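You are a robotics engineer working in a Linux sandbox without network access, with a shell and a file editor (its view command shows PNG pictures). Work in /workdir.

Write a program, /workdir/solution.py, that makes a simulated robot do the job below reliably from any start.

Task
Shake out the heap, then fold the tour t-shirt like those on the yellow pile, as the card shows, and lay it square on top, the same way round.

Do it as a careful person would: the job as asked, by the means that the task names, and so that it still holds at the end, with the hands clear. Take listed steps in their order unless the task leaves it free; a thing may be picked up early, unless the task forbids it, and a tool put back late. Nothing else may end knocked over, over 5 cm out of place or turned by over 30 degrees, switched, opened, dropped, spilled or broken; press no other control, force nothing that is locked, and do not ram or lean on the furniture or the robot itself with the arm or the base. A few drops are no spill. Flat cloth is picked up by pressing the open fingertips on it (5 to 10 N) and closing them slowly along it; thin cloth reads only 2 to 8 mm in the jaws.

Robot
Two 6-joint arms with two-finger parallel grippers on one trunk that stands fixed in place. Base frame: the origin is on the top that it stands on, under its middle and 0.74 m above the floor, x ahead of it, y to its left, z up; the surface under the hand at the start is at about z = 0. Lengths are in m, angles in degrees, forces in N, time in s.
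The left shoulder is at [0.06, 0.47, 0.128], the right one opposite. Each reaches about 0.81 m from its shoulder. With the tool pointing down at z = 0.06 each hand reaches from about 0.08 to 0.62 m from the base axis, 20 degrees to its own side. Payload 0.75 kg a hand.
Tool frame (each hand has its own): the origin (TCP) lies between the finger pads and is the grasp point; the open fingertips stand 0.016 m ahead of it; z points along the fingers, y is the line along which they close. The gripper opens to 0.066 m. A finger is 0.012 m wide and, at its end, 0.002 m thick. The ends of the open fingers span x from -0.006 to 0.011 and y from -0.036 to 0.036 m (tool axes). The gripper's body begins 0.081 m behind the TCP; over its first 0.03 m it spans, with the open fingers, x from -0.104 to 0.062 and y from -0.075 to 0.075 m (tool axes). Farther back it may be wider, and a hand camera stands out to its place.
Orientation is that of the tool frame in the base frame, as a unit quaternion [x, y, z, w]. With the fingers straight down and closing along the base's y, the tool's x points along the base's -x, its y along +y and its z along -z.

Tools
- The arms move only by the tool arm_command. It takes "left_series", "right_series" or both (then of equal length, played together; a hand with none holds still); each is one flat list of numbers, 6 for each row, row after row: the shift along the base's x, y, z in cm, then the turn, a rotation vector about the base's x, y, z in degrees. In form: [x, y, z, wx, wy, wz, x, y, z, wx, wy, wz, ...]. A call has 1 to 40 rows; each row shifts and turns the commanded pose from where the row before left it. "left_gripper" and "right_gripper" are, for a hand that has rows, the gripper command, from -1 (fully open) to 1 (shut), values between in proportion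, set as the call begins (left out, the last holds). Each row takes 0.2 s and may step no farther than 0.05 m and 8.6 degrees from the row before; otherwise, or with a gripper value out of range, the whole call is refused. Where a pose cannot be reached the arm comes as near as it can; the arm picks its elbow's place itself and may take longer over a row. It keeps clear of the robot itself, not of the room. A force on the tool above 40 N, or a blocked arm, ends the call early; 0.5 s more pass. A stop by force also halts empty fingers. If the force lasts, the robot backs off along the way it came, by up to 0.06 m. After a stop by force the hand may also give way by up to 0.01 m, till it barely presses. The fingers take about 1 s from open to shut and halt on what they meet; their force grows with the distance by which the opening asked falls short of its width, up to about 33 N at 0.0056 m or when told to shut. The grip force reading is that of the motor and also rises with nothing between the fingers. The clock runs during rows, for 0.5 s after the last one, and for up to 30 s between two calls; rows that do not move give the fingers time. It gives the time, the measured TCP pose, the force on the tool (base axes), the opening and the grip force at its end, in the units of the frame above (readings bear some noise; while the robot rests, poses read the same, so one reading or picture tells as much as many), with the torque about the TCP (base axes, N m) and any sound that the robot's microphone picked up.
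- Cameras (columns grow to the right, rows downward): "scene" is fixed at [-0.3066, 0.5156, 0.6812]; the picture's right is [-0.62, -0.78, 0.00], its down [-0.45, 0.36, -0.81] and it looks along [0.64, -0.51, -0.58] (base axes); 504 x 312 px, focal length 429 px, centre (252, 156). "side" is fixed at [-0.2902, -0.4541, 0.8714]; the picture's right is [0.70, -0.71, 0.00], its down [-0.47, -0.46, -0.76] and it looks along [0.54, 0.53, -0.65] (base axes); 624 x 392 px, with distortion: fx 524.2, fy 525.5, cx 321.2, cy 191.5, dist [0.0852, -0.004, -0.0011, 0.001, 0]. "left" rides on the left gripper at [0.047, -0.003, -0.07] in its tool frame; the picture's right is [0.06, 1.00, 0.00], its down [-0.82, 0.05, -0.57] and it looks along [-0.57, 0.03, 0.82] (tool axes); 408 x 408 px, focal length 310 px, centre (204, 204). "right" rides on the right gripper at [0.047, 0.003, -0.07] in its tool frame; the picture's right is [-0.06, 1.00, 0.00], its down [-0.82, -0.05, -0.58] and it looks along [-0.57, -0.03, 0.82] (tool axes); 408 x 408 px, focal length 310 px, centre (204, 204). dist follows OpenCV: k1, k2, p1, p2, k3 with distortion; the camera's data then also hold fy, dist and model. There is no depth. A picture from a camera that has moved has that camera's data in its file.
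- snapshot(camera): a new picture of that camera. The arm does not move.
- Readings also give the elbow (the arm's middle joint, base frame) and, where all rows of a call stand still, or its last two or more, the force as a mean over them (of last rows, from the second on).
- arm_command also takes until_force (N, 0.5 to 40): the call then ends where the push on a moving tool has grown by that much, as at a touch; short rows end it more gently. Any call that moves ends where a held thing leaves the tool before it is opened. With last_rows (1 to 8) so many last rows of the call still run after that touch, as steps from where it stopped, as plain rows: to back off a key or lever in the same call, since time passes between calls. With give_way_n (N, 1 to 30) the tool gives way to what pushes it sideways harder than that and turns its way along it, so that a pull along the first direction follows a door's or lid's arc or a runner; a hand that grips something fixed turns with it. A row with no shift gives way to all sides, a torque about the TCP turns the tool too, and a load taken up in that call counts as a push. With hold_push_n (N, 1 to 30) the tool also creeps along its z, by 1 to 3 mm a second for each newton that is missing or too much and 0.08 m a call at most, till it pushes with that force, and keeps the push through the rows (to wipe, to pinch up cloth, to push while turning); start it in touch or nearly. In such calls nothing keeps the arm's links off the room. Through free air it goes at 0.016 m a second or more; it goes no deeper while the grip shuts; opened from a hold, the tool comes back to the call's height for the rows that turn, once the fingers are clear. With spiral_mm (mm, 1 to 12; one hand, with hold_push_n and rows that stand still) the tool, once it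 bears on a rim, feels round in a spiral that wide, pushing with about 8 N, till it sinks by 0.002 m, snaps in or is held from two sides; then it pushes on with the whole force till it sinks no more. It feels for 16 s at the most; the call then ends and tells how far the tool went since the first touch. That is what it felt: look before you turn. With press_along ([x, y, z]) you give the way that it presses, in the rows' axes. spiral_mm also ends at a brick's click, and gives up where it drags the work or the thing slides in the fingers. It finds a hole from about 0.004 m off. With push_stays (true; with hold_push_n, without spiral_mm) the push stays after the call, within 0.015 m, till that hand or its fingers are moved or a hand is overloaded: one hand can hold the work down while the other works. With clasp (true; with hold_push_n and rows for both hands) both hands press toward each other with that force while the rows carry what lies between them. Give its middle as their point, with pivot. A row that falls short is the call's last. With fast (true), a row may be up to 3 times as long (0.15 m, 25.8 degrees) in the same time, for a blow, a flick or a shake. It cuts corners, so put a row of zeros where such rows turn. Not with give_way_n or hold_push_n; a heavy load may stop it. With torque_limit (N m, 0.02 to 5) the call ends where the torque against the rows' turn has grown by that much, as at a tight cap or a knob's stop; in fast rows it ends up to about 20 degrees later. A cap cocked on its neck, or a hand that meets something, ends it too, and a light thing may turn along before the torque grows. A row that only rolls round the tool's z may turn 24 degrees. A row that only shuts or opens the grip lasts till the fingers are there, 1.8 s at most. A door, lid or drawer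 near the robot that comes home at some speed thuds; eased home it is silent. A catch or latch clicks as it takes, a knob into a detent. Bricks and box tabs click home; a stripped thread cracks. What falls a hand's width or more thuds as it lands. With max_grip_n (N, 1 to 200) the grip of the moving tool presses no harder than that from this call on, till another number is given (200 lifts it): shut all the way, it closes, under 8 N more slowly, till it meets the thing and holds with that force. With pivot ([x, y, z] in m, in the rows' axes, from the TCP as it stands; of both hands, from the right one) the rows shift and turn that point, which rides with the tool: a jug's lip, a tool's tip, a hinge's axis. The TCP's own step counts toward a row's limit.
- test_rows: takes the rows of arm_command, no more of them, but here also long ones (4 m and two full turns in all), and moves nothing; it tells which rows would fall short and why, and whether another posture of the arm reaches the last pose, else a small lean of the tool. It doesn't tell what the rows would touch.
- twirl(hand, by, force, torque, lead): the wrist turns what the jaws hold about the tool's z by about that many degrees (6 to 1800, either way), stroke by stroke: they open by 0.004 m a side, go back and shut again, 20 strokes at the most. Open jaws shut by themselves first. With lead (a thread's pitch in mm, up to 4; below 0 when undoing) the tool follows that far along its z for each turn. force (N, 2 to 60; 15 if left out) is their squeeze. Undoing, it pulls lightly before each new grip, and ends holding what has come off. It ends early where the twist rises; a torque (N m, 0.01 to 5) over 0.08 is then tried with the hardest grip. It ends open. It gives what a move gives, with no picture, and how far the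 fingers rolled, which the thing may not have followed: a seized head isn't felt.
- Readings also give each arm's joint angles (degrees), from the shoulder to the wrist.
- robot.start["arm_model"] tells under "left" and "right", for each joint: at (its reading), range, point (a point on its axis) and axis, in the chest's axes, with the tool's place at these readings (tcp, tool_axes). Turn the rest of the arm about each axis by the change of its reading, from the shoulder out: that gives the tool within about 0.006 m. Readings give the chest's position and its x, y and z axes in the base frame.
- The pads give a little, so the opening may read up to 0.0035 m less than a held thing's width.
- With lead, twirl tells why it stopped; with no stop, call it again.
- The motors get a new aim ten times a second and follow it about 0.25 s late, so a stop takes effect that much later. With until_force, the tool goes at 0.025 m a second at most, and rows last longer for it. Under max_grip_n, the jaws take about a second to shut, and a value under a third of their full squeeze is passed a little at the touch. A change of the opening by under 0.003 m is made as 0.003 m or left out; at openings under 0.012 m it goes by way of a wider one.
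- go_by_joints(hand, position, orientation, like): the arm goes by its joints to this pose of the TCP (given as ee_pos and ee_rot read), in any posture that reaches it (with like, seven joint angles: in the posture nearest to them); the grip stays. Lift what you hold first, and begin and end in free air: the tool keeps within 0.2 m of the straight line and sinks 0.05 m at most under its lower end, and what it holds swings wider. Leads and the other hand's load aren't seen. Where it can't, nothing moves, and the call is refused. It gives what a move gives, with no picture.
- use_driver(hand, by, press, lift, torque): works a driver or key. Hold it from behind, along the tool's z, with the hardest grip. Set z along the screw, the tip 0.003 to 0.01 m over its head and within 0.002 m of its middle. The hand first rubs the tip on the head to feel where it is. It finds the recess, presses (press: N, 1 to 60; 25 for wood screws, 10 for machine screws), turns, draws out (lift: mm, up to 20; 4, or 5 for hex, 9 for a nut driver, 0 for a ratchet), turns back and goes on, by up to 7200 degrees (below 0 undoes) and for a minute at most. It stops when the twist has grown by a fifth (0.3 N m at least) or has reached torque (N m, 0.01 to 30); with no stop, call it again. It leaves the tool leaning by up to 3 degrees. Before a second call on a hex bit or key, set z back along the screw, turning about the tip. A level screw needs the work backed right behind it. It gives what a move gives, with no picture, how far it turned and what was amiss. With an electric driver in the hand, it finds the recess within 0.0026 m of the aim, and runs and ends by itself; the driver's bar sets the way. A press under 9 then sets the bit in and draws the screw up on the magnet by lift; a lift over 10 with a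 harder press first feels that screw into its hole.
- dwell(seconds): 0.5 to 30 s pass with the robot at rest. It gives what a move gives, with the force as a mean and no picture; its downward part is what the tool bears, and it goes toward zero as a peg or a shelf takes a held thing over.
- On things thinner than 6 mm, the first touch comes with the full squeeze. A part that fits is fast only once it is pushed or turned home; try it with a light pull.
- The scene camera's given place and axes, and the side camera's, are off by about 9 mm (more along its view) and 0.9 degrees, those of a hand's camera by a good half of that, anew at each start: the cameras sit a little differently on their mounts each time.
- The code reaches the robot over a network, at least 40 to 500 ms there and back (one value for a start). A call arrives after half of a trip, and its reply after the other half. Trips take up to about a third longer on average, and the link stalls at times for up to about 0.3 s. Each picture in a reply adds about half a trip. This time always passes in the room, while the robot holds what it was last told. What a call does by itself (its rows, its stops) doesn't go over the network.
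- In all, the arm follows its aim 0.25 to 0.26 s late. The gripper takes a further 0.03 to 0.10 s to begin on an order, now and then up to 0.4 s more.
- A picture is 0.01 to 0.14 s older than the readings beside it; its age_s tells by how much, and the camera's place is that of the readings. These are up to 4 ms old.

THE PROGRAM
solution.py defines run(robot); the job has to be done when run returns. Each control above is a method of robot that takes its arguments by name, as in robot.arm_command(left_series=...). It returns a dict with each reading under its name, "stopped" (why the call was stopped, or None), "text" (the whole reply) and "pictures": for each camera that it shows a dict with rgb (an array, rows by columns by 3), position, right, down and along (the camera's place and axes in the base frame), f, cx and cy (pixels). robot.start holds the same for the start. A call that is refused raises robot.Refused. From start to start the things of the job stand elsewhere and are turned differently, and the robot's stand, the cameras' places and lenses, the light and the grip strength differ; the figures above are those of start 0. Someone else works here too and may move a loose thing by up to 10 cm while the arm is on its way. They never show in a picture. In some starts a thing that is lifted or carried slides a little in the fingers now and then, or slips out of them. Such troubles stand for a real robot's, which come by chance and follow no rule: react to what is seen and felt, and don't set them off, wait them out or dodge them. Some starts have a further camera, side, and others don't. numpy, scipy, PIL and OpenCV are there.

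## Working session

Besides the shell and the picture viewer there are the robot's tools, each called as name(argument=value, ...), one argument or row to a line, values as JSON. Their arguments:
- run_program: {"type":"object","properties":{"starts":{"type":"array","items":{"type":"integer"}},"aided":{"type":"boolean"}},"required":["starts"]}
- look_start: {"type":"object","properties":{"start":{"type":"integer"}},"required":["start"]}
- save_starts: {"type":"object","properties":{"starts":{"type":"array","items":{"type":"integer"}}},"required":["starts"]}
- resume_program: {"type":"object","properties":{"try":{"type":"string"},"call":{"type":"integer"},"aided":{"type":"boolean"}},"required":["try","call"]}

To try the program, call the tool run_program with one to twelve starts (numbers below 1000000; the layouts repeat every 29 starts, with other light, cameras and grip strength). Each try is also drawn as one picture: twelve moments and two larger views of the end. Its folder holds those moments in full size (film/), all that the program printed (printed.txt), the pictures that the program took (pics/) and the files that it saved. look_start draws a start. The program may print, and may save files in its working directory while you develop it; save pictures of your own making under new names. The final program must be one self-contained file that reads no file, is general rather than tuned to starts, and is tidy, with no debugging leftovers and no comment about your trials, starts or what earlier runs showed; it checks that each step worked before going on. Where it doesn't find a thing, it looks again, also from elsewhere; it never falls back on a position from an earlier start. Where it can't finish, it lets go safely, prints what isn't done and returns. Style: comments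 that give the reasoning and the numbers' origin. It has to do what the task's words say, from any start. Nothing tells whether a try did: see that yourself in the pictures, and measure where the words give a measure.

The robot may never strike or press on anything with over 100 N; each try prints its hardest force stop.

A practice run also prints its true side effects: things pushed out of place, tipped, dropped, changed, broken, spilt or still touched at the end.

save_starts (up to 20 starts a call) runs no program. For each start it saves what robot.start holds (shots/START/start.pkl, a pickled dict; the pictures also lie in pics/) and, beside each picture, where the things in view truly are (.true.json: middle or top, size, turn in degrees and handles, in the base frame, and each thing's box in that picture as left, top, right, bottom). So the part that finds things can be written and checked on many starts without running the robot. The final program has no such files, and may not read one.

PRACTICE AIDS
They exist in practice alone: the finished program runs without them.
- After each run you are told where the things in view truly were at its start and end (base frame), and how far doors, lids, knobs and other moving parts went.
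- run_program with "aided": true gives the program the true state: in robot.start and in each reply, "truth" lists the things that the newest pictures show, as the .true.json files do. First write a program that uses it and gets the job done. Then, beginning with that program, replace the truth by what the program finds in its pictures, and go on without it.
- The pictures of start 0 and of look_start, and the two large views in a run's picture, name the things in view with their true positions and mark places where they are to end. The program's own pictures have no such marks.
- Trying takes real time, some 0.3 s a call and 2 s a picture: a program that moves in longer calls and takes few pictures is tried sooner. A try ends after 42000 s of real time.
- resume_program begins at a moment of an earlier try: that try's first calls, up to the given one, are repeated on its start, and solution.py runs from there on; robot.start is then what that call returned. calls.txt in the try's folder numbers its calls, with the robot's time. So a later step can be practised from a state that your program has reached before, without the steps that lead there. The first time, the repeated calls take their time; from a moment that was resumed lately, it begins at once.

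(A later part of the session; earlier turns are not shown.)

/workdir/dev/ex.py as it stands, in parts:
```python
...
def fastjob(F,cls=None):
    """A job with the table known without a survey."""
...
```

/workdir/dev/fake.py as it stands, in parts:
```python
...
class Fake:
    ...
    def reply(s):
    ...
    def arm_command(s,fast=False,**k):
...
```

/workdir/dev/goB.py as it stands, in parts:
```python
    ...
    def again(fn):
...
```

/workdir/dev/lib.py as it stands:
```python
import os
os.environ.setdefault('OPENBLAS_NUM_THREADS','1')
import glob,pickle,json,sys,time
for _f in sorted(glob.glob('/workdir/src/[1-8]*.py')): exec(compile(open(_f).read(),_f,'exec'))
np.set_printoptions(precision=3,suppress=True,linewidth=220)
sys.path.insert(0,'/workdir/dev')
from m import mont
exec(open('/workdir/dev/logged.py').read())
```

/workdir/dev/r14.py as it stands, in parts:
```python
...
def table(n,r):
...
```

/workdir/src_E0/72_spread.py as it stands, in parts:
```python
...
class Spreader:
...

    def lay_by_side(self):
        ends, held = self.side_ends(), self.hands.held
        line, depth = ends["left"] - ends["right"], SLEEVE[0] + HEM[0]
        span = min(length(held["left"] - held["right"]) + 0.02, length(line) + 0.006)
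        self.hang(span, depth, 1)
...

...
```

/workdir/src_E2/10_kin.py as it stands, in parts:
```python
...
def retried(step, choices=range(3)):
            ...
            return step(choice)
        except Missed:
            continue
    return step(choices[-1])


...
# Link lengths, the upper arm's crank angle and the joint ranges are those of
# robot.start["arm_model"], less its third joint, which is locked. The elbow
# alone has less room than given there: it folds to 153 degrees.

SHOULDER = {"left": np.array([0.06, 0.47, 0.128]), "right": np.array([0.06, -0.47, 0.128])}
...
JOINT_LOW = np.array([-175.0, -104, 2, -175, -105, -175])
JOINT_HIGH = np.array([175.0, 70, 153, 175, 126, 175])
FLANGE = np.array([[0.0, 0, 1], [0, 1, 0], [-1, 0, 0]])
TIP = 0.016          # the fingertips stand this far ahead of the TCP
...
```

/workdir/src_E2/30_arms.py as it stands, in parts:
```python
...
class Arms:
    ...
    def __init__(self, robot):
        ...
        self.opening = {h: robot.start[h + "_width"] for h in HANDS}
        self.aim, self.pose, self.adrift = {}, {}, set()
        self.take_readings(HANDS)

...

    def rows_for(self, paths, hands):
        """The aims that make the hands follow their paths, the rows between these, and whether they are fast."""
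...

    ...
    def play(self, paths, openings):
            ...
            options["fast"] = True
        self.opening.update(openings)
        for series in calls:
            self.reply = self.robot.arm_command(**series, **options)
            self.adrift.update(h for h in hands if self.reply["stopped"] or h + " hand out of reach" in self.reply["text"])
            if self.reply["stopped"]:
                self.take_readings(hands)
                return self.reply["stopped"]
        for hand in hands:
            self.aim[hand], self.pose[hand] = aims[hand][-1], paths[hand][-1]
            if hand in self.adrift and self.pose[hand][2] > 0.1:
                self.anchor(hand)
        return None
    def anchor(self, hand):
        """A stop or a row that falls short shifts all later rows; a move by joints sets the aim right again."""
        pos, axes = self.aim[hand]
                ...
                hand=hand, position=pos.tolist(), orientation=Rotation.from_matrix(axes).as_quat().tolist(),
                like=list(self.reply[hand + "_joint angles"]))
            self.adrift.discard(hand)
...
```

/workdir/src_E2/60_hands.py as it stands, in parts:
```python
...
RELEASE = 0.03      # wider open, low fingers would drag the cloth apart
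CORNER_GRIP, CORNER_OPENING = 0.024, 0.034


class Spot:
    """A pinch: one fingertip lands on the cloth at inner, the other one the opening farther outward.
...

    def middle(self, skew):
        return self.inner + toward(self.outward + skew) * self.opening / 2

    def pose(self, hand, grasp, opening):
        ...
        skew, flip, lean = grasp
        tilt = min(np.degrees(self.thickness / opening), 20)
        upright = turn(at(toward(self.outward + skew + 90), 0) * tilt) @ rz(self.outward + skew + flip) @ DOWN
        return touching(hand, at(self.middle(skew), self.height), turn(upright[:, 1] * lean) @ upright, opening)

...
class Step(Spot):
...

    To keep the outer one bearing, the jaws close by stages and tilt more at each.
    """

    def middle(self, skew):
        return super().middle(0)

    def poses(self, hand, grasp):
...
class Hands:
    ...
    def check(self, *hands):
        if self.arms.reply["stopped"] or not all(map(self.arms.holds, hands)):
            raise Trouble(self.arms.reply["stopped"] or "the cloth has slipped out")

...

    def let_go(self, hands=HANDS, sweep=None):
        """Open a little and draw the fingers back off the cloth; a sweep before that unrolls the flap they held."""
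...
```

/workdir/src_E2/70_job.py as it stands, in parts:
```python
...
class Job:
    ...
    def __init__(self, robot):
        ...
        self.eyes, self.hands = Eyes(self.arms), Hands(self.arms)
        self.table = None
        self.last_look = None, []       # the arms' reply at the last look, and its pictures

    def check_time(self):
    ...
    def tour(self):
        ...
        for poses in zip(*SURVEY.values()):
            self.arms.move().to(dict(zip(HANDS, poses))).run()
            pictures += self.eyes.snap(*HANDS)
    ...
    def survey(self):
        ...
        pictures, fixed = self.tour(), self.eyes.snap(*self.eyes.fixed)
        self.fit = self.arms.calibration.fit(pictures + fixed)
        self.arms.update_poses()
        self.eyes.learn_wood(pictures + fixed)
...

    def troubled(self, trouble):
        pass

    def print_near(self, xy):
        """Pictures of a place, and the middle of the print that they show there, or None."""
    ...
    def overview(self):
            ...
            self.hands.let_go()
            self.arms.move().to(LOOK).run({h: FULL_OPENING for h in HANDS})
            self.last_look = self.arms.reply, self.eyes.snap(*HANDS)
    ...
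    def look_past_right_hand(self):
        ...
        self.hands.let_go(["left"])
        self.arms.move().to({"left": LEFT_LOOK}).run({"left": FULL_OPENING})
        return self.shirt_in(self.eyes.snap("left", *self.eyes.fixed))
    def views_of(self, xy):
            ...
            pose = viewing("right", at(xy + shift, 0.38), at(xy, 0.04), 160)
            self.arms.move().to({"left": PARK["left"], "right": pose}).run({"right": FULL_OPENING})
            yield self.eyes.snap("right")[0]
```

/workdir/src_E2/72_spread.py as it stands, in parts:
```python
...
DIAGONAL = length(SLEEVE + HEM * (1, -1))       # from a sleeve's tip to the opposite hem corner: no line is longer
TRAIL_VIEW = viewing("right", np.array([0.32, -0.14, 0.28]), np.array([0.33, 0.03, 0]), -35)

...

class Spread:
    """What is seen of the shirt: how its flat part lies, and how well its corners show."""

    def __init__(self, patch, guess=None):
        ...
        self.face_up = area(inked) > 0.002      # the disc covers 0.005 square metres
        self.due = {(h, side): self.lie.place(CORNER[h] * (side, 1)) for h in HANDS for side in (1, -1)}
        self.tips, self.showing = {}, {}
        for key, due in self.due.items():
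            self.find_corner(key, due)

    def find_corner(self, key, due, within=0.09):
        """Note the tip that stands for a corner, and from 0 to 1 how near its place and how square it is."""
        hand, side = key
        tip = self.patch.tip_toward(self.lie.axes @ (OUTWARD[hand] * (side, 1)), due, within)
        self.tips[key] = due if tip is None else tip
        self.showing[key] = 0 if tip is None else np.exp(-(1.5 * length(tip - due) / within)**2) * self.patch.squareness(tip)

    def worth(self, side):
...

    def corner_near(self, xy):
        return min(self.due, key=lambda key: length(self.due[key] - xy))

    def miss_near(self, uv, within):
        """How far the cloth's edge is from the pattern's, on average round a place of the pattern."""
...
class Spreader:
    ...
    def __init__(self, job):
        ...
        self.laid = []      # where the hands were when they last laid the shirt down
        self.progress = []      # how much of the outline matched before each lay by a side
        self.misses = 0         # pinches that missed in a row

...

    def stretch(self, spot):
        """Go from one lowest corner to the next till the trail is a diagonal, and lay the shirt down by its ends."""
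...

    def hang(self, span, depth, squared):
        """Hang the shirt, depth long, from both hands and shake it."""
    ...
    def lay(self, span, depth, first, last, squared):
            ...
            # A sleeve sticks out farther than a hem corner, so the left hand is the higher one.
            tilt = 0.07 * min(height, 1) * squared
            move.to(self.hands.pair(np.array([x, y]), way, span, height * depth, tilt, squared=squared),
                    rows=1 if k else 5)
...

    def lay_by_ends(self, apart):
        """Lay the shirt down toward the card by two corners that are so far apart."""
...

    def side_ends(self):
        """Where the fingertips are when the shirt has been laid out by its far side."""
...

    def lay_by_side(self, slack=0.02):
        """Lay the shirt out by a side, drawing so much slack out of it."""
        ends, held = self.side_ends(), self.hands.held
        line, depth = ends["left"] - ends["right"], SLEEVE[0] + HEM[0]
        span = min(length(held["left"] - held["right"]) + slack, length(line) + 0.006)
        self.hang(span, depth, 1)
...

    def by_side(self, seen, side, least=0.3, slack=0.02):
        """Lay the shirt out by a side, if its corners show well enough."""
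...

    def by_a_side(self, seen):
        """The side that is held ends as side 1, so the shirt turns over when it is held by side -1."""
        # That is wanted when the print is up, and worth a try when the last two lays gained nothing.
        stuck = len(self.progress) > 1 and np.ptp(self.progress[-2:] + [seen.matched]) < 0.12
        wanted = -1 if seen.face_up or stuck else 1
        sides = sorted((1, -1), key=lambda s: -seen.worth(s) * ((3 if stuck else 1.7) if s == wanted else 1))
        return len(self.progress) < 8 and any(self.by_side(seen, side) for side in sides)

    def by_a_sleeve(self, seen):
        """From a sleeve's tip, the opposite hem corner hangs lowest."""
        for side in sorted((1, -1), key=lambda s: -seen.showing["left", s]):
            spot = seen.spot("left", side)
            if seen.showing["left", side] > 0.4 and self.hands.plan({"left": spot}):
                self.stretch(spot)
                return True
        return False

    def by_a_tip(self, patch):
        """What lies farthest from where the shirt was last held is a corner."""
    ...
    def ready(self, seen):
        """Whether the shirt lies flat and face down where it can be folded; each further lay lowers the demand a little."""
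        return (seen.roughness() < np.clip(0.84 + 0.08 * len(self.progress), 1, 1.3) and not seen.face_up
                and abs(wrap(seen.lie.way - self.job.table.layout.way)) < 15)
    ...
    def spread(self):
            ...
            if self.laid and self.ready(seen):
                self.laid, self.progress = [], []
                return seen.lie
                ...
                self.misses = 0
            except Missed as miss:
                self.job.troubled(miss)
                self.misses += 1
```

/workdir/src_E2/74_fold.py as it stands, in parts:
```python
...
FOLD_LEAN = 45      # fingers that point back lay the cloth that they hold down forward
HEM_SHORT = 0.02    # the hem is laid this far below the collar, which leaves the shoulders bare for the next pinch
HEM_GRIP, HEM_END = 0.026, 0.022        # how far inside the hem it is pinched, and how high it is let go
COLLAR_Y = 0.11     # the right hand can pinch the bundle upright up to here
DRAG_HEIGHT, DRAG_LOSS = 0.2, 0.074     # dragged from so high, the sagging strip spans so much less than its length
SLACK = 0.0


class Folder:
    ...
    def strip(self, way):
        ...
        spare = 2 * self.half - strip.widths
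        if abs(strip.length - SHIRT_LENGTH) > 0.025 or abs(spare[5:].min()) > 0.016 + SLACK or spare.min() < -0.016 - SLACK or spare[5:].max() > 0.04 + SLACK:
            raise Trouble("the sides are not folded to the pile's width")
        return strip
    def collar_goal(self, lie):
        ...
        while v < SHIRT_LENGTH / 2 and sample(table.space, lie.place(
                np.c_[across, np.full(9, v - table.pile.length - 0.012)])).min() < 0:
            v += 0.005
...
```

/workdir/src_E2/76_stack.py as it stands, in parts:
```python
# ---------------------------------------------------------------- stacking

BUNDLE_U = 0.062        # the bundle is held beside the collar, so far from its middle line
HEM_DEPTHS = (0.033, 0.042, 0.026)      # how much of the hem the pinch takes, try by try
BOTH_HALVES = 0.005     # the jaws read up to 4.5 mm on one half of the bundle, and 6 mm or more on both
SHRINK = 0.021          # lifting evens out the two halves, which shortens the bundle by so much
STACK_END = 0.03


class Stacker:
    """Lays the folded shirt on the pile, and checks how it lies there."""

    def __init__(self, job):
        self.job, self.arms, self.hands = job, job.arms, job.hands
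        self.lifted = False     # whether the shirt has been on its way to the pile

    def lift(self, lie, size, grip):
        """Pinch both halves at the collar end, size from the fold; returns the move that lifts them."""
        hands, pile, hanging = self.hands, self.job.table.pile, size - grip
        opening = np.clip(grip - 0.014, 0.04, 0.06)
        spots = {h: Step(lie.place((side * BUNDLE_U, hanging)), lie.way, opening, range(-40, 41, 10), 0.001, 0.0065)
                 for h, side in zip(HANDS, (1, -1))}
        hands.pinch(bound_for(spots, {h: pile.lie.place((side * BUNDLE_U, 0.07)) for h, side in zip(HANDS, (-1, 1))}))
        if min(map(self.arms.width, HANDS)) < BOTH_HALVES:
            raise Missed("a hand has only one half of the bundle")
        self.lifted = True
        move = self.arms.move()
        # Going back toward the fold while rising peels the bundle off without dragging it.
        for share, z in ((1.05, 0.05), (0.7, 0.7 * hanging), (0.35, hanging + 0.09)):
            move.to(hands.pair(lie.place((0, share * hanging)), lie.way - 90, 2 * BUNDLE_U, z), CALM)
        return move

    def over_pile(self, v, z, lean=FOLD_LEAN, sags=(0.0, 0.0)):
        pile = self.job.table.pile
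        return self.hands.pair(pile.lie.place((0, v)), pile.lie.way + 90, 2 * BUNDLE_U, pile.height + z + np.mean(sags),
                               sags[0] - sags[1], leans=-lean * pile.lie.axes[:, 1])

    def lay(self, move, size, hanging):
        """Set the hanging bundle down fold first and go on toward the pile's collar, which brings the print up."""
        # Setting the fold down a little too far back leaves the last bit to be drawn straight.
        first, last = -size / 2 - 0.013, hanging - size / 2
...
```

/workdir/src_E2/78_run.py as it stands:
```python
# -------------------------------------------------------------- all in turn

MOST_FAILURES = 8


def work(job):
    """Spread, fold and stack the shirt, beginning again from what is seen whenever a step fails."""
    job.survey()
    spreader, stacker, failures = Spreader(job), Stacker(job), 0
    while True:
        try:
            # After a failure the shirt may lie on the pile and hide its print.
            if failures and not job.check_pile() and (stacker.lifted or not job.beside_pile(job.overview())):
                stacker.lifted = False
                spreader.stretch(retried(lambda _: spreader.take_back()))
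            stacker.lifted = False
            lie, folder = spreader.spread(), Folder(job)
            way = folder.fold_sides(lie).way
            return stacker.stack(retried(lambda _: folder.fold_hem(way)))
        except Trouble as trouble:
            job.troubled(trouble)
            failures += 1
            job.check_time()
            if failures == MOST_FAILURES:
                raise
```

```bash
cd /workdir; rm -rf src_E2; python3 - <<'E'
def sub(f,*pairs):
    p='src/'+f; s=open(p).read()
    for a,b in pairs:
        assert s.count(a)==1,(f,a,s.count(a)); s=s.replace(a,b)
    open(p,'w').write(s)
sub('10_kin.py',
('''# robot.start["arm_model"], less its third joint, which is locked. The elbow
# alone has less room than given there: it folds to 153 degrees.
''','''# robot.start["arm_model"], less its third joint, which is locked. The elbow folds
# to 153 degrees only, and the wrist's pitch is cut by the 5 degrees that it may be off.
'''),
('175, 126, 175])\n','175, 121, 175])\nSENSE = {"left": np.array([-1, 1, 1, -1, 1, -1]), "right": np.ones(6)}      # of the joints\' readings\n'))
sub('30_arms.py',
('self.aim, self.pose, self.adrift = {}, {}, set()\n','self.aim, self.pose, self.adrift, self.stopped = {}, {}, set(), None\n'),
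('''        self.opening.update(openings)
        for series in calls:
            self.reply = self.robot.arm_command(**series, **options)
            self.adrift.update(h for h in hands if self.reply["stopped"] or h + " hand out of reach" in self.reply["text"])
            if self.reply["stopped"]:
                self.take_readings(hands)
                return self.reply["stopped"]
''','''        for series in calls:
            self.reply = self.robot.arm_command(**series, **options)
            self.opening.update(openings)
            # A row that falls short ends the call for both hands, just as a stop does.
            self.stopped = self.reply["stopped"] or ("out of reach" in self.reply["text"] and "a hand fell short")
            if self.stopped:
                self.adrift.update(hands)
                self.take_readings(hands)
                return self.stopped
'''),
('"""A stop or a row that falls short shifts all later rows; a move by joints sets the aim right again."""','"""A stop shifts all later rows by what the hand lagged; a move by joints sets the aim right again."""'),
('like=list(self.reply[hand + "_joint angles"]))','like=np.insert(joints(hand, pos, axes) * SENSE[hand], 2, 0).tolist())'),
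('''    def rows_for(self''','''    def go(self, poses, openings=None):
        """Move through free air; after a stop, once more by a higher way."""
        if self.move().to(poses).run(openings):
            self.move().by(UP * 0.1, poses).to(poses).run()

    def rows_for(self'''))
sub('60_hands.py',
('''        if self.arms.reply["stopped"] or not all(map(self.arms.holds, hands)):
            raise Trouble(self.arms.reply["stopped"] or "the cloth has slipped out")''','''        if self.arms.stopped or not all(map(self.arms.holds, hands)):
            raise Trouble(self.arms.stopped or "the cloth has slipped out")'''),
('''    def middle(self, skew):
        return self.inner + toward(self.outward + skew) * self.opening / 2
''','''    def middle(self, skew, opening):
        return self.inner + toward(self.outward + skew) * opening / 2
'''),
('tilt = min(np.degrees(self.thickness / opening), 20)','tilt = min(np.degrees(self.thickness / opening), MOST_TILT)'),
('at(self.middle(skew), self.height)','at(self.middle(skew, opening), self.height)'),
('CORNER_GRIP, CORNER_OPENING = 0.024, 0.034\n','CORNER_GRIP, CORNER_OPENING = 0.024, 0.034\nMOST_TILT = 13      # about the fingertips\' line; more would carry the wrist out of reach\nSTAY = 1.0\n'),
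('''    To keep the outer one bearing, the jaws close by stages and tilt more at each.
    """

    def middle(self, skew):
        return super().middle(0)
''','''    The inner one pins the stack. To keep the outer one bearing, the jaws close by stages and tilt more at each.
    """

    def middle(self, skew, opening):
        return super().middle(0, self.opening) - STAY * toward(self.outward + skew) * (self.opening - opening) / 2
'''),
('''    def let_go(self, hands''','''    def put_down(self):
        """Lower what still hangs from the hands onto the middle of the table, and let it go."""
        arms = self.arms
        high = [h for h in HANDS if arms.holds(h) and arms.pose[h][2] > 0.15]
        if high:
            hand, roll = high[0], arms.pose[high[0]][5]
            self.let_go([OTHER[hand]])
            move = arms.move().to({OTHER[hand]: PARK[OTHER[hand]]}).by(UP * 0.1, [hand], CALM)
            move.to({hand: place((0.3, 0.08, 0.5), 30, 0, roll)}, CALM)
            move.to({hand: place((0.3, 0.14, 0.06), 30, 0, roll)}, CALM).run()
        self.let_go()

    def let_go(self, hands'''))
sub('70_job.py',
('''        self.table = None
''','''        self.table = None
        self.undone = "the shirt is neither spread, folded nor on the pile"
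'''),
('self.arms.move().to(dict(zip(HANDS, poses))).run()','self.arms.go(dict(zip(HANDS, poses)), {h: FULL_OPENING for h in HANDS if self.arms.opening[h] < RELEASE + 0.03})'),
('''        self.fit = self.arms.calibration.fit(pictures + fixed)
''','''        calibration = Calibration(self.arms.calibration.errors)
        matches, miss = calibration.fit([calibration.correct(p) for p in pictures + fixed])
        if matches < 200 or miss > CELL:
            raise Trouble("the cameras do not agree on the table")
        self.arms.calibration = calibration
'''),
('''    def troubled(self, trouble):
        pass

''',''),
('self.arms.move().to(LOOK).run({h: FULL_OPENING for h in HANDS})','self.arms.go(LOOK, {h: FULL_OPENING for h in HANDS})'),
('self.arms.move().to({"left": LEFT_LOOK}).run({"left": FULL_OPENING})','self.arms.go({"left": LEFT_LOOK}, {"left": FULL_OPENING})'),
('self.arms.move().to({"left": PARK["left"], "right": pose}).run({"right": FULL_OPENING})','self.arms.go({"left": PARK["left"], "right": pose}, {"right": FULL_OPENING})'))
E
grep -n "FULL_OPENING for h in HANDS if" src/70_job.py
cd dev; cat > r32.py <<'E'
from r30 import *
def free_sleeve(patch,left,right):
    frame=Lie((left+right)/2,heading(left-right)); u,v=frame.local(patch.points).T
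    stations=np.arange(-.23,.201,.005)
    depth=np.array([np.max(-u[abs(v-s)<.004],initial=0) for s in stations])
    steps=(depth[10:]-depth[:-10])*(np.maximum(depth[10:],depth[:-10])>.21)
    k=abs(steps).argmax()
    return steps[k],stations[k+5],frame
rows=[]
for i,s in enumerate(K):
    P=get(s); l,r=(s['pose'][h][:2] for h in HANDS); st,v,F=free_sleeve(P,l,r)
    c=np.array(s['tr']['own_corners'])[:,:2]; k=kind(s); dist=np.array([[length(c[j]-p) for j in range(4)] for p in (l,r)])
    A=dist[1,:2].min()<.06; B=dist[0,:2].min()<.06 and dist[1,2:].min()<.1
    free=c[2:][np.argmin(F.local(c[2:])[:,0])]
    tip=P.tip_toward(F.axes@toward(180+(22 if st>0 else -40)))
    rows.append(('A' if A else 'B' if B else 'x',i,k,st,v,length(tip-free),length(c[:2]-tip).min(),wrap(P.outward_at(tip)-F.way-90),P.squareness(tip)))
for x in sorted(rows,key=lambda x:(x[0],x[3])): print('%s %2d %-4s st%4.0f v%4.0f e%3.0f h%3.0f o%3.0f q%.1f'%(*x[:3],*np.multiply(x[3:7],1e3),*x[7:]),end=' | ' if (j:=globals().get('j',0)+1)%3 else '\n')
E
python3 r32.py
```

```text
33:            self.arms.go(dict(zip(HANDS, poses)), {h: FULL_OPENING for h in HANDS if self.arms.opening[h] < RELEASE + 0.03})
A 33 2?0  st -72 v 160 e220 h291 o-50 q0.6 | A 18 2?0  st  56 v-125 e 49 h  6 o  6 q0.9 | A 65 2?0  st  62 v-165 e118 h 78 o 16 q0.9
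A  2 10   st  64 v  15 e 93 h288 o 27 q0.7 | A 30 2?0  st  67 v-175 e 93 h 52 o 18 q0.7 | A 26 2?0  st  68 v -55 e  8 h 75 o 15 q0.9
A  5 2?0  st  69 v -80 e  4 h172 o 39 q0.8 | A  1 2?0  st  77 v-140 e 15 h 35 o 43 q0.9 | A  7 3?1  st  82 v-130 e298 h  4 o 21 q0.9
A 58 3?1  st  84 v-120 e  9 h 14 o 30 q0.8 | A 70 2?0  st  86 v-160 e288 h 38 o 20 q0.9 | A 21 3?1  st  88 v -70 e  7 h133 o 29 q0.8
A 20 3?1  st 120 v -80 e 13 h121 o 34 q1.0 | A 14 2?1  st 122 v-205 e313 h 18 o 24 q0.9 | A 38 20   st 130 v -90 e 10 h138 o 24 q0.9
A 25 3?1  st 142 v -45 e  7 h264 o 20 q0.9 | A 23 20   st 153 v-120 e 15 h105 o 34 q0.9 | A 61 20   st 154 v-155 e 20 h107 o 35 q0.9
A  6 3?1  st 154 v -60 e 11 h218 o 17 q0.9 | A 40 20   st 154 v-180 e  7 h139 o 42 q0.8 | A 42 20   st 156 v-180 e 17 h142 o 33 q0.9
A  4 31   st 165 v-150 e 23 h195 o 43 q0.9 | A 83 20   st 166 v-185 e 12 h130 o 44 q0.8 | A 63 20   st 167 v-160 e  6 h139 o 32 q0.8
A 91 20   st 173 v-170 e 15 h147 o 42 q0.9 | A 54 20   st 175 v-200 e 11 h123 o 37 q0.9 | A 74 20   st 175 v-185 e 14 h157 o 50 q0.9
A 82 31   st 177 v-205 e 18 h129 o 31 q0.7 | A 84 31   st 179 v-170 e  7 h118 o 31 q0.9 | A 46 20   st 185 v-160 e 17 h153 o 40 q1.0
A 44 31   st 191 v-185 e 13 h157 o 42 q0.8 | A 47 31   st 193 v-205 e  4 h126 o 31 q0.7 | A  3 2?0  st 193 v-205 e  3 h176 o 45 q0.8
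A 24 31   st 193 v-185 e  8 h195 o 42 q0.9 | A 78 20   st 195 v-180 e  4 h134 o 30 q0.8 | A 36 31   st 195 v-170 e  9 h159 o 37 q0.8
A 51 20   st 197 v-190 e 15 h139 o 46 q0.8 | A 10 31   st 199 v-205 e 10 h123 o 40 q0.9 | A 75 20   st 199 v-195 e  7 h156 o 39 q0.8
A 27 31   st 199 v-185 e  8 h116 o 32 q0.9 | A 87 31   st 205 v-165 e  9 h185 o 41 q0.8 | A 55 31   st 209 v-190 e  6 h151 o 47 q0.9
A 49 31   st 213 v-200 e  4 h154 o 37 q0.8 | A 17 31   st 213 v-205 e  5 h119 o 35 q0.7 | A 48 31   st 217 v-205 e  8 h144 o 42 q0.9
A 73 31   st 221 v-205 e  2 h148 o 36 q0.8 | A 31 31   st 223 v-185 e  4 h152 o 38 q0.8 | A 12 31   st 230 v-190 e  8 h160 o 34 q0.8
A 52 31   st 253 v-200 e  8 h169 o 41 q1.0 | B 66 02   st-177 v 135 e  9 h124 o-40 q0.9 | B 62 02   st-175 v 165 e 34 h282 o-40 q1.0
B 86 02?  st-173 v 105 e 10 h230 o-36 q0.9 | B 19 13   st-169 v 130 e 17 h166 o-44 q0.9 | B 45 02   st-163 v 125 e 16 h188 o-38 q0.9
B 53 02   st-162 v 140 e 37 h257 o-43 q0.9 | B 88 02   st-159 v  80 e 13 h235 o-33 q0.9 | B 32 02   st-157 v 145 e 25 h189 o-51 q0.8
B 22 02   st-155 v 130 e 40 h 73 o-42 q0.9 | B 28 02   st-155 v 150 e 37 h194 o-50 q0.9 | B 89 02   st-147 v 130 e 39 h 98 o-52 q0.7
B 69 02   st-146 v 135 e 37 h270 o-45 q0.9 | B 71 13   st-142 v  85 e 11 h 93 o-40 q0.9 | B 64 02   st-138 v 110 e  9 h225 o-44 q0.8
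B 56 13   st-136 v  55 e 15 h 86 o-33 q0.9 | B 39 02   st-130 v  85 e 12 h243 o-37 q0.9 | B 79 02   st-126 v 125 e 40 h 66 o-43 q0.8
B 50 02   st-126 v 125 e 18 h 80 o-53 q0.9 | B 77 13   st-122 v 160 e 20 h120 o-63 q1.0 | B 37 02   st-106 v 115 e  2 h197 o-54 q0.8
B  0 02   st -98 v 120 e  3 h 61 o-54 q0.7 | B 59 13   st -92 v  85 e 15 h102 o-46 q0.7 | B 90 02   st -72 v 110 e 17 h 26 o-41 q0.7
B 76 02?  st -61 v 110 e232 h  9 o-14 q0.8 | B 60 02   st -52 v  85 e257 h  9 o-14 q0.9 | x  9 32   st-222 v 140 e466 h 51 o-44 q0.9
x 80 23   st-159 v 125 e457 h 23 o-34 q0.8 | x 34 0?2  st -90 v 105 e 17 h158 o-68 q0.8 | x 11 02?  st -80 v  50 e 17 h 93 o-40 q0.9
x 72 1?3  st -61 v 115 e 93 h117 o-13 q1.0 | x 81 02?  st -60 v  80 e159 h 30 o-14 q0.9 | x 15 0?2? st   0 v-205 e252 h 34 o-41 q0.5
x 16 1?3? st   0 v-205 e321 h 49 o-32 q0.7 | x 43 02?  st   0 v-205 e553 h 18 o-81 q0.5 | x 68 1?3  st   0 v-205 e218 h 58 o-30 q0.6
x  8 02?  st  45 v -95 e194 h240 o 29 q0.7 | x 67 2?0? st  76 v-175 e173 h172 o 14 q0.9 | x 13 2?0? st  86 v -80 e 46 h164 o 49 q0.6
x 35 2?1? st 102 v -50 e 12 h289 o 23 q0.8 | x 29 2?0? st 128 v-100 e 13 h151 o 27 q0.9 | x 85 1?3  st 144 v-205 e 50 h154 o 20 q0.5
x 57 23   st 217 v-180 e285 h 41 o 28 q0.6 | x 41 32   st 249 v-205 e267 h  4 o 42 q0.8 | 
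```

```bash
cd /workdir; python3 - <<'E'
def sub(f,*pairs):
    p='src/'+f; s=open(p).read()
    for a,b in pairs:
        assert s.count(a)==1,(f,a,s.count(a)); s=s.replace(a,b)
    open(p,'w').write(s)
def between(f,a,b,new):
    p='src/'+f; s=open(p).read(); i=s.index(a); j=s.index(b,i) if b else len(s); open(p,'w').write(s[:i]+new+s[j:])
sub('70_job.py',('self.arms.go(dict(zip(HANDS, poses)), {h: FULL_OPENING for h in HANDS if self.arms.opening[h] < RELEASE + 0.03})','self.arms.go(dict(zip(HANDS, poses)), {h: FULL_OPENING for h in HANDS})'))
f='72_spread.py'
sub(f,
('''class Spread:
''','''def cuff_step(patch, frame):
    """The steepest step in how far cloth reaches back from the hands' line, positive if it falls off to the right."""
    u, v = frame.local(patch.points).T
    reach = np.array([np.max(-u[abs(v - s) < 0.004], initial=0) for s in np.arange(-0.23, 0.201, 0.005)])
    # Steps are taken over 5 cm. The free sleeve lies 0.25 to 0.33 m back; steps nearer to the hands are pleats.
    steps = (reach[10:] - reach[:-10]) * (np.maximum(reach[10:], reach[:-10]) > 0.21)
    return steps[abs(steps).argmax()]


class Spread:
'''),
('''        for key, due in self.due.items():
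            self.find_corner(key, due)

    def find_corner(self, key, due, within=0.09):
        """Note the tip that stands for a corner, and from 0 to 1 how near its place and how square it is."""
        hand, side = key
        tip = self.patch.tip_toward(self.lie.axes @ (OUTWARD[hand] * (side, 1)), due, within)
        self.tips[key] = due if tip is None else tip
        self.showing[key] = 0 if tip is None else np.exp(-(1.5 * length(tip - due) / within)**2) * self.patch.squareness(tip)
''','''        for (hand, side), due in self.due.items():
            # A corner shows from 0 to 1, by how near its place and how square the tip is that stands for it.
            tip = patch.tip_toward(self.lie.axes @ (OUTWARD[hand] * (side, 1)), due, 0.09)
            self.tips[hand, side] = due if tip is None else tip
            self.showing[hand, side] = 0 if tip is None else np.exp(-(length(tip - due) / 0.06)**2) * patch.squareness(tip)
'''),
('''    def corner_near(self, xy):
        return min(self.due, key=lambda key: length(self.due[key] - xy))

''',''),
('''        self.progress = []      # how much of the outline matched before each lay by a side
''','''        self.lays = 0           # by a side, since the shirt last hung from one hand
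        self.before = []        # its roughness before each of those by the side that is held now
'''),
('TRAIL_VIEW =','''WHOLE_TRAIL = DIAGONAL - 2 * CORNER_GRIP - 0.036      # hems and cuffs curl, which takes some 3 cm off
CUFF = length(SLEEVE - (0.218, 0.272))
SIDE_TILT = 0.07
TRAIL_VIEW ='''),
('tilt = 0.07 * min(height, 1) * squared','tilt = SIDE_TILT * min(height, 1) * squared'),
('way, span, height * depth, tilt, squared=squared),','way, span, height * depth + (0.07 - SIDE_TILT) * min(height, 1) * squared / 2, tilt, squared=squared),'))
between(f,'    def stretch(self','    def hang(self','''    def stretch(self, spot, least=WHOLE_TRAIL):
        """Go from one lowest corner to the next till the trail is a diagonal, and lay the shirt down by its ends."""
        self.job.check_time()
        self.lays, self.before = 0, []
        for tries_left in (2, 1, 0):
            self.hands.let_go()
            self.hands.pinch({"left": spot})
            spot = self.trail(DIAGONAL - CORNER_GRIP)
            if (length(spot.inner - self.laid[0]) > least or not tries_left) and self.took({"right": spot}):
                self.lay_by_ends()
                return self.go_on_from_ends()
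            least = WHOLE_TRAIL

    def stretch_from_sleeve(self, spot):
        """From a sleeve the opposite hem corner hangs lowest, even if the sleeve's tip is folded in."""
        self.stretch(spot, WHOLE_TRAIL - 0.035)

''')
between(f,'    def lay_by_ends(self','    def side_ends(self','''    def lay_by_ends(self):
        """Lay the shirt down toward the card by the ends of a diagonal."""
        held = self.hands.held
        span = min(length(held["left"] - held["right"]) + 0.015, DIAGONAL - 2 * CORNER_GRIP)
        last = np.array([min(0.42, self.free_x(-0.05, 0.085)), -0.05]) + span / 2 * toward(82)
        self.hang(span, 0.33, 0)
        self.lay(span, 0.33, (0.16, 0.14, 78), (*last, 82), 0)

    def go_on_from_ends(self):
        """Laid down by a diagonal, the shirt shows its free sleeve, whose cuff faces the hem corner that is held."""
        patch, (left, right) = self.job.look_past_right_hand(), self.laid
        frame = Lie((left + right) / 2, heading(left - right))
        step = cuff_step(patch, frame)

        def farthest_back(slant, line=None):
            tip = patch.tip_toward(frame.axes @ toward(180 + slant))
            return corner_spot(tip, patch.outward_at(tip), line)

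        if step > 0.85 * CUFF:
            # The right hand has the hem corner and keeps it; with the free sleeve, that makes a side.
            spots = {"left": farthest_back(22, heading(farthest_back(22).inner - right)), "right": Spot(right, 0, 0, [])}
            if self.took({"left": bound_for(spots, self.side_ends())["left"]}):
                self.lay_by_side()
        elif step < -0.65 * CUFF:
            # The ends are the wrong way round for that.
            self.stretch_from_sleeve(farthest_back(-40))
        else:
            self.stretch(farthest_back(0))

''')
sub(f,
('''    def lay_by_side(self, slack=0.02):
        """Lay the shirt out by a side, drawing so much slack out of it."""''','''    def lay_by_side(self):
        """Lay the shirt out by a side, drawing up to 2 cm of slack out of it."""'''),
('held["right"]) + slack, length','held["right"]) + 0.02, length'))
between(f,'    def by_side(self','    def by_a_sleeve(self','''    def by_a_side(self, seen):
        """The side that is held ends as side 1, so the shirt turns over when it is held by side -1."""
        # That is wanted when the print is up. It also helps when two lays have gained
        # little, since a pleat at a corner is taken up again with each pinch of that corner.
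        rough = min(seen.roughness(), 3)
        stuck = len(self.before) > 1 and rough > 0.8 * self.before[-2]
        wanted = -1 if seen.face_up or stuck else 1
        for side in sorted((1, -1), key=lambda s: -seen.worth(s) * ((3 if stuck else 1.7) if s == wanted else 1)):
            if self.lays < 8 and seen.worth(side) > 0.3 and self.took(self.side_spots(seen, side)):
                self.lays, self.before = self.lays + 1, self.before + [rough] if side == 1 else []
                self.lay_by_side()
                return True
        return False

''')
sub(f,
('''        """From a sleeve's tip, the opposite hem corner hangs lowest."""
        for side''','''        for side'''),
('''self.hands.plan({"left": spot}):
                self.stretch(spot)
                return True
        return False

    def by_a_tip''','''self.hands.plan({"left": spot}):
                self.stretch_from_sleeve(spot)
                return True
        return False

    def by_a_tip'''),
('0.08 * len(self.progress)','0.08 * self.lays'),
('self.laid, self.progress = [], []','self.laid, self.lays, self.before = [], 0, []'),
('''            except Missed as miss:
                self.job.troubled(miss)
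''','''            except Missed:
'''))
f='74_fold.py'
sub(f,('HEM_SHORT = 0.02 ','HEM_SHORT = 0.035'),('SLACK = 0.0\n','WIDTH_SLACK = 0.016\n'),
('''        if abs(strip.length - SHIRT_LENGTH) > 0.025 or abs(spare[5:].min()) > 0.016 + SLACK or spare.min() < -0.016 - SLACK or spare[5:].max() > 0.04 + SLACK:
''','''        if (abs(strip.length - SHIRT_LENGTH) > 0.025 or spare.min() < -WIDTH_SLACK
                or spare[5:].min() > WIDTH_SLACK or spare[5:].max() > 2.5 * WIDTH_SLACK):
'''),
('v - table.pile.length - 0.012)','v - (SHIRT_LENGTH + HEM_SHORT) / 2 + FOLD_ROOM)'),
('COLLAR_Y = 0.11 ','FOLD_ROOM = 0.01\nCOLLAR_Y = 0.10 '))
open('src/76_stack.py','w').write('''# ---------------------------------------------------------------- stacking

BUNDLE_U = 0.062        # the bundle is held beside the collar, so far from its middle line
HEM_DEPTHS = (0.033, 0.042, 0.026)      # how much of the hem the pinch takes, try by try
BOTH_HALVES = 0.005     # the jaws read up to 4.5 mm on one half of the bundle, and 6 mm or more on both
SHRINK = 0.018          # carrying and laying shorten the bundle by so much
SIZE_SLACK = 0.02
STACK_END, STROKE_HEIGHT = 0.026, 0.011        # the fingertips' heights over the pile
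TAUT = 0.0


class Stacker:
    """Lays the folded shirt on the pile, and checks how it lies there."""

    def __init__(self, job):
        self.job, self.arms, self.hands = job, job.arms, job.hands
        self.lifted = False     # whether the shirt has been on its way to the pile

    def lift(self, lie, size, grip):
        """Pinch both halves at the collar end, size from the fold; returns the move that lifts them."""
        hands, pile, hanging = self.hands, self.job.table.pile, size - grip
        opening = np.clip(grip - 0.014, 0.04, FULL_OPENING)
        spots = {h: Step(lie.place((side * BUNDLE_U, hanging)), lie.way, opening, range(-40, 41, 10), 0.001, 0.0065)
                 for h, side in zip(HANDS, (1, -1))}
        hands.pinch(bound_for(spots, {h: pile.lie.place((side * BUNDLE_U, 0.07)) for h, side in zip(HANDS, (-1, 1))}))
        if min(map(self.arms.width, HANDS)) < BOTH_HALVES:
            raise Missed("a hand has only one half of the bundle")
        self.lifted = True
        move = self.arms.move()
        # Going back toward the fold while rising peels the bundle off without dragging it.
        for share, z in ((1.05 - 0.05 * STAY, 0.05), (0.7, 0.7 * hanging), (0.35, hanging + 0.09)):
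            move.to(hands.pair(lie.place((0, share * hanging)), lie.way - 90, 2 * BUNDLE_U, z), CALM)
        return move

    def over_pile(self, v, z, lean=FOLD_LEAN, sags=(0.0, 0.0), wider=0.0):
        pile = self.job.table.pile
        return self.hands.pair(pile.lie.place((0, v)), pile.lie.way + 90, 2 * BUNDLE_U + TAUT + wider,
                               pile.height + z + np.mean(sags), sags[0] - sags[1], leans=-lean * pile.lie.axes[:, 1])

    def lay(self, move, hanging):
        """Set the hanging bundle down fold first and go on toward the pile's collar, which brings the print up."""
        # The fold's rounding ends 4 mm beyond the length that hung. Setting it
        # down a little too far back leaves the last bit to be drawn straight.
        fold = 0.004 - self.job.table.pile.length / 2
        first, last = fold - 0.013, fold + hanging
        move.to(self.over_pile(0.08, hanging + 0.06, 0), CALM).to(self.over_pile(first, hanging + 0.04), CALM).run()
        self.hands.check(*HANDS)
        # From hands that are not level the bundle would hang askew.
        sags = [self.arms.sag(h) for h in HANDS]
        move = self.arms.move().to(self.over_pile(first, hanging + 0.04, sags=sags), rows=1).wait(2 * ROW)
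        move.to(self.over_pile(first, hanging - 0.015, sags=sags), rows=2)
        for made in np.linspace(0, 1, 9)[1:]:
            z = STACK_END + (hanging - 0.015 - STACK_END) * (1 - made)**0.9
            move.to(self.over_pile(first + made * (last - first), z, sags=sags), rows=1)
        move.run()
        self.hands.check(*HANDS)
        self.hands.let_go()

    def smooth(self):
        """Stroke the shirt lightly from the print out over its shoulders, which unrolls the flaps that were held."""
        arms = self.arms
        arms.move().to(self.over_pile(0.0, 0.12)).to(self.over_pile(0.0, 0.065)).run({h: 0.0 for h in HANDS})
        sags = [arms.sag(h) for h in HANDS]
        move = arms.move().to(self.over_pile(0.0, STROKE_HEIGHT, sags=sags), GENTLE)
        move.to(self.over_pile(0.135, STROKE_HEIGHT, sags=sags, wider=0.03), GENTLE).by(UP * 0.08, speed=CALM).run()
        self.hands.let_go()

    def carry(self, way, depth):
        """Take the bundle from the table to the pile."""
        bundle, pile = Oblong(self.job.look(BUNDLE_EDGE), way), self.job.table.pile
        size = np.mean([bundle.ends_at(side * BUNDLE_U)[1] for side in (1, -1)])
        if max(abs(size - SHRINK - pile.length), abs(bundle.widths.max() - pile.width)) > SIZE_SLACK:
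            raise Trouble("the folded shirt is not of the pile's size")
        self.job.check_pile()
        # The hem's place follows from the bundle's length; the fold's rounding takes up 1 cm.
        grip = np.clip(2 * size - SHIRT_LENGTH + 0.01, 0.015, 0.06) + depth
        self.lay(self.lift(bundle.lie, size, grip), size - grip)

    def misses(self):
        """How far the print is from that of the pile, how much higher, and how far each side stands out."""
        pile = self.job.table.pile
        pictures, label = self.job.print_near(pile.lie.origin)
        if label is None:
            raise Trouble("the print does not show on top")
        uv = pile.lie.local(self.job.eyes.top(pictures, (label[2] + pile.height) / 2).cloth_at(label).points)
        offset = pile.lie.local(label[:2]) - (0, pile.length / 2 - SHIRT_LENGTH + PRINT[1])
        return offset, label[2] - pile.height, np.r_[-uv.min(axis=0), uv.max(axis=0)] - np.tile((pile.width / 2, pile.length / 2), 2)

    def stack(self, way):
        retried(lambda depth: self.carry(way, depth), HEM_DEPTHS)
        self.job.undone = "the shirt is not square on the pile"
        self.smooth()
        offset, thickness, out = self.misses()
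        if abs(offset).max() > 0.02 or out.max() > 0.025 or thickness > 0.05:
            raise Trouble("the shirt does not lie square on the pile")
''')
open('src/78_run.py','w').write('''# -------------------------------------------------------------- all in turn

MOST_FAILURES = 8


def attempt(job, spreader, stacker, again):
    """Spread, fold and stack the shirt, from wherever it lies."""
    job.hands.put_down()
    if job.table is None:
        job.survey()
    # After a failure the shirt may lie on the pile and hide its print.
    elif again and not job.check_pile() and (stacker.lifted or not job.beside_pile(job.overview())):
        stacker.lifted = False
        job.undone = "the shirt is neither spread, folded nor on the pile"
        spreader.stretch(retried(lambda _: spreader.take_back()))
    stacker.lifted = False
    lie, folder = spreader.spread(), Folder(job)
    job.undone = "the shirt is neither folded nor on the pile"
    way = folder.fold_sides(lie).way
    way = retried(lambda _: folder.fold_hem(way))
    job.undone = "the shirt is not on the pile"
    stacker.stack(way)


def run(robot):
    job = Job(robot)
    spreader, stacker, reason = Spreader(job), Stacker(job), None
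    for failures in range(MOST_FAILURES):
        try:
            job.check_time()
            attempt(job, spreader, stacker, failures > 0)
            reason = None
            break
        except TimeoutError as error:
            reason = error
            break
        except (Trouble, robot.Refused, ValueError, IndexError) as error:     # the last two: an outline that makes no sense
            reason = error
    job.hands.put_down()
    job.arms.go(PARK)
    if reason:
        print(f"Not done: {job.undone} ({reason}).")
''')
E
cd dev; cat > g2.py <<'E'
# skews of the stack pinch over all layouts
from ex import *
import lib
def one(n):
    F=Fake(n,flat=((.27,-.05),90,1)); J=fastjob(F); L=J.table.layout; D=Folder(J); o='%2d'%n
    for room,stay in((.01,1.),(.025,1.),(.01,0.)):
        lib.FOLD_ROOM,lib.STAY=room,stay
        v=D.collar_goal(L); lie=Lie(L.place((0,v-.251)),L.way); pile=J.table.pile
        sp={h:Step(lie.place((s*BUNDLE_U,.18)),lie.way,.057,range(-40,41,10),.001,.0065) for h,s in zip(HANDS,(1,-1))}
        sp=bound_for(sp,{h:pile.lie.place((s*BUNDLE_U,.07)) for h,s in zip(HANDS,(-1,1))})
        g=next(grasps_for(J.arms.room,sp),None); o+=' | c(%.2f %.3f) w%d %s'%(*L.place((0,v)),L.way,g and [(g[h][0],g[h][2]) for h in HANDS])
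    return o
with mp.Pool(2) as p: print('\n'.join(p.map(one,[n for n in range(29) if n!=22])))
E
python3 g2.py
```

```text
 0 | c(0.28 0.100) w86 [(0, -24), (0, -24)] | c(0.28 0.100) w86 [(0, -24), (0, -24)] | c(0.28 0.100) w86 [(0, -18), (0, -30)]
 1 | c(0.29 0.115) w94 [(0, 18), (0, -12)] | c(0.29 0.100) w94 [(0, 18), (0, -12)] | c(0.29 0.115) w94 [(0, 6), (0, -24)]
 2 | c(0.30 0.100) w90 [(0, 18), (0, -12)] | c(0.30 0.100) w90 [(0, 18), (0, -12)] | c(0.30 0.100) w90 [(0, 6), (0, -24)]
 3 | c(0.28 0.115) w90 [(0, 12), (0, -18)] | c(0.28 0.100) w90 [(0, 18), (0, -12)] | c(0.28 0.115) w90 [(0, 12), (20, -12)]
 4 | c(0.30 0.130) w90 [(0, 0), (10, -24)] | c(0.30 0.115) w90 [(0, 12), (0, -18)] | c(0.30 0.130) w90 [(0, -18), (10, -30)]
 5 | c(0.33 0.100) w94 [(0, -24), (0, -24)] | c(0.33 0.100) w94 [(0, -24), (0, -24)] | c(0.33 0.100) w94 [(0, -24), (0, -24)]
 6 | c(0.32 0.180) w94 [(0, -12), (20, -36)] | c(0.32 0.165) w94 [(0, -12), (10, -36)] | c(0.32 0.180) w94 [(0, -12), (40, -30)]
 7 | c(0.30 0.120) w90 [(0, 6), (0, -24)] | c(0.30 0.105) w90 [(0, 18), (0, -12)] | c(0.30 0.120) w90 [(0, 0), (10, -24)]
 8 | c(0.27 0.159) w98 [(0, -12), (0, -36)] | c(0.28 0.145) w98 [(0, -18), (0, -30)] | c(0.27 0.159) w98 [(0, -12), (10, -36)]
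 9 | c(0.34 0.100) w94 [(0, -24), (0, -24)] | c(0.34 0.100) w94 [(0, -24), (0, -24)] | c(0.34 0.100) w94 [(0, -24), (0, -24)]
10 | c(0.33 0.160) w94 [(0, 0), (30, -24)] | c(0.33 0.145) w94 [(0, 0), (20, -24)] | c(0.33 0.160) w94 [(0, 0), (30, -24)]
11 | c(0.32 0.175) w94 [(0, -12), (20, -36)] | c(0.32 0.160) w94 [(0, -12), (10, -36)] | c(0.32 0.175) w94 [(0, -18), (40, -24)]
12 | c(0.28 0.150) w94 [(0, -18), (10, -30)] | c(0.28 0.135) w94 [(0, -18), (0, -30)] | c(0.28 0.150) w94 [(0, -24), (20, -24)]
13 | c(0.33 0.154) w98 [(0, 0), (20, -24)] | c(0.33 0.140) w98 [(0, 0), (10, -24)] | c(0.33 0.154) w98 [(0, 0), (30, -24)]
14 | c(0.30 0.145) w90 [(0, -18), (10, -30)] | c(0.30 0.130) w90 [(0, -24), (10, -24)] | c(0.30 0.145) w90 [(0, -18), (20, -30)]
15 | c(0.33 0.100) w94 [(0, -24), (0, -24)] | c(0.33 0.100) w94 [(0, -24), (0, -24)] | c(0.33 0.100) w94 [(0, -24), (0, -24)]
16 | c(0.31 0.160) w90 [(0, -18), (20, -30)] | c(0.31 0.145) w90 [(0, 0), (20, -24)] | c(0.31 0.160) w90 [(0, -12), (20, -36)]
17 | c(0.32 0.175) w94 [(0, -12), (20, -36)] | c(0.32 0.160) w94 [(0, -12), (10, -36)] | c(0.32 0.175) w94 [(0, -18), (40, -24)]
18 | c(0.30 0.160) w94 [(0, -12), (10, -36)] | c(0.30 0.145) w94 [(0, -12), (0, -36)] | c(0.30 0.160) w94 [(0, -18), (20, -30)]
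19 | c(0.31 0.155) w90 [(0, 0), (30, -24)] | c(0.31 0.140) w90 [(0, 0), (20, -24)] | c(0.31 0.155) w90 [(0, -12), (20, -36)]
20 | c(0.27 0.105) w90 [(0, 18), (0, -12)] | c(0.27 0.100) w90 [(0, 18), (0, -12)] | c(0.27 0.105) w90 [(0, 6), (0, -24)]
21 | c(0.32 0.140) w90 [(0, -18), (10, -30)] | c(0.32 0.125) w90 [(0, -24), (10, -24)] | c(0.32 0.140) w90 [(0, -18), (20, -30)]
23 | c(0.33 0.100) w94 [(0, 18), (0, -12)] | c(0.33 0.100) w94 [(0, 18), (0, -12)] | c(0.33 0.100) w94 [(0, -24), (0, -24)]
24 | c(0.31 0.170) w94 [(0, -18), (20, -30)] | c(0.31 0.155) w94 [(0, -18), (10, -30)] | c(0.31 0.170) w94 [(0, -12), (20, -36)]
25 | c(0.31 0.145) w90 [(0, -24), (20, -24)] | c(0.31 0.130) w90 [(0, -24), (10, -24)] | c(0.31 0.145) w90 [(0, -18), (20, -30)]
26 | c(0.32 0.130) w90 [(0, 0), (10, -24)] | c(0.32 0.115) w90 [(0, 6), (0, -24)] | c(0.32 0.130) w90 [(0, 0), (20, -24)]
27 | c(0.30 0.145) w90 [(0, -18), (10, -30)] | c(0.30 0.130) w90 [(0, -24), (10, -24)] | c(0.30 0.145) w90 [(0, -18), (20, -30)]
28 | c(0.30 0.185) w90 [(0, -12), (40, -30)] | c(0.30 0.170) w90 [(0, 0), (40, -24)] | c(0.30 0.185) w90 [(0, -12), (40, -30)]
```

```bash
cd /workdir/dev; cat > r33.py <<'E'
# twist of the held patches between stack pinch and release
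from rl import *
for r,N in eval(sys.argv[1]):
  for n in N:
    G=L(n,r); p0=[e[4] for e in G if e[0]=='note' and e[3][0]=='pile'][0]; l=Lie(p0['origin'],p0['way'])
    ih=[i for i,e in enumerate(G) if e[0]=='note' and e[3][:2]==('look','hang')]
    if not ih: continue
    ih=ih[0]; last=lambda k:[e[4] for e in G[:ih] if e[0]=='note' and e[3][0]==k][-1]
    sp,pn=last('spots'),last('pinch'); rel=[e[4] for e in G[ih:] if e[0]=='note' and e[3][0]=='release'][0]; o=''
    for h,k in zip(HANDS,(1,-1)):
        way=sp['spots'][h]['outward']; R0=axes_of(h,pn['pose'][h]); cl=unit(R0[:2,1]); cl*=np.sign(cl@toward(way)); s=wrap(heading(cl)-way)
        out=at(toward(way-90)*k,0); m=-toward(way); m3=at(m-cl*(m@cl),0)+UP*(m@cl); mt=R0.T@m3
        o+=' | %s skew %3.0f apart %3.0f'%(h[0],s,-np.degrees(np.arcsin(R0[:,2]@out)))
        for P in(G[ih][4]['pose'],rel['pose']):
            R1=axes_of(h,P[h]); out1=at(-k*l.axes[:,0],0); o+='  (apart %3.0f twist in %3.0f plane %3.0f)'%(-np.degrees(np.arcsin(R1[:,2]@out1)),-np.degrees(np.arcsin((R1@mt)@out1)),np.degrees(np.arcsin(R1[:,1]@out1)))
    print(r,n,o)
E
python3 r33.py "[('021',[34,39,45,36]),('011',[1,8,21,23])]"
```

```text
021 34  | l skew  -0 apart  12  (apart  28 twist in  10 plane -14)  (apart  22 twist in   6 plane -10) | r skew  40 apart  35  (apart  19 twist in -53 plane   9)  (apart  23 twist in -49 plane  12)
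021 39  | l skew   0 apart   0  (apart  34 twist in  28 plane   8)  (apart  45 twist in  41 plane   3) | r skew  40 apart  31  (apart   2 twist in -62 plane   3)  (apart   2 twist in -62 plane   3)
021 45  | l skew  -0 apart  18  (apart  28 twist in   5 plane -14)  (apart  26 twist in   4 plane -12) | r skew  40 apart  31  (apart  18 twist in -48 plane   9)  (apart  20 twist in -46 plane   9)
021 36  | l skew   0 apart  -0  (apart  37 twist in  26 plane  22)  (apart  44 twist in  37 plane   9) | r skew  20 apart  29  (apart   2 twist in -41 plane   2)  (apart   2 twist in -41 plane   2)
011 1  | l skew   0 apart   6  (apart  45 twist in  39 plane   5)  (apart  55 twist in  49 plane  -7) | r skew   0 apart  18  (apart   2 twist in -16 plane  -2)  (apart   2 twist in -16 plane  -2)
011 8  | l skew   0 apart  12  (apart  35 twist in  23 plane -16)  (apart  34 twist in  23 plane -11) | r skew  30 apart  21  (apart   6 twist in -48 plane  -1)  (apart   4 twist in -50 plane  -0)
011 21  | l skew   0 apart  18  (apart  35 twist in  16 plane -18)  (apart  35 twist in  17 plane -12) | r skew  20 apart  24  (apart   4 twist in -40 plane  -1)  (apart   4 twist in -40 plane   1)
011 23  | l skew   0 apart  12  (apart  32 twist in  20 plane -15)  (apart  28 twist in  16 plane  -8) | r skew  30 apart  22  (apart   9 twist in -46 plane   1)  (apart  -1 twist in -55 plane  -2)
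```

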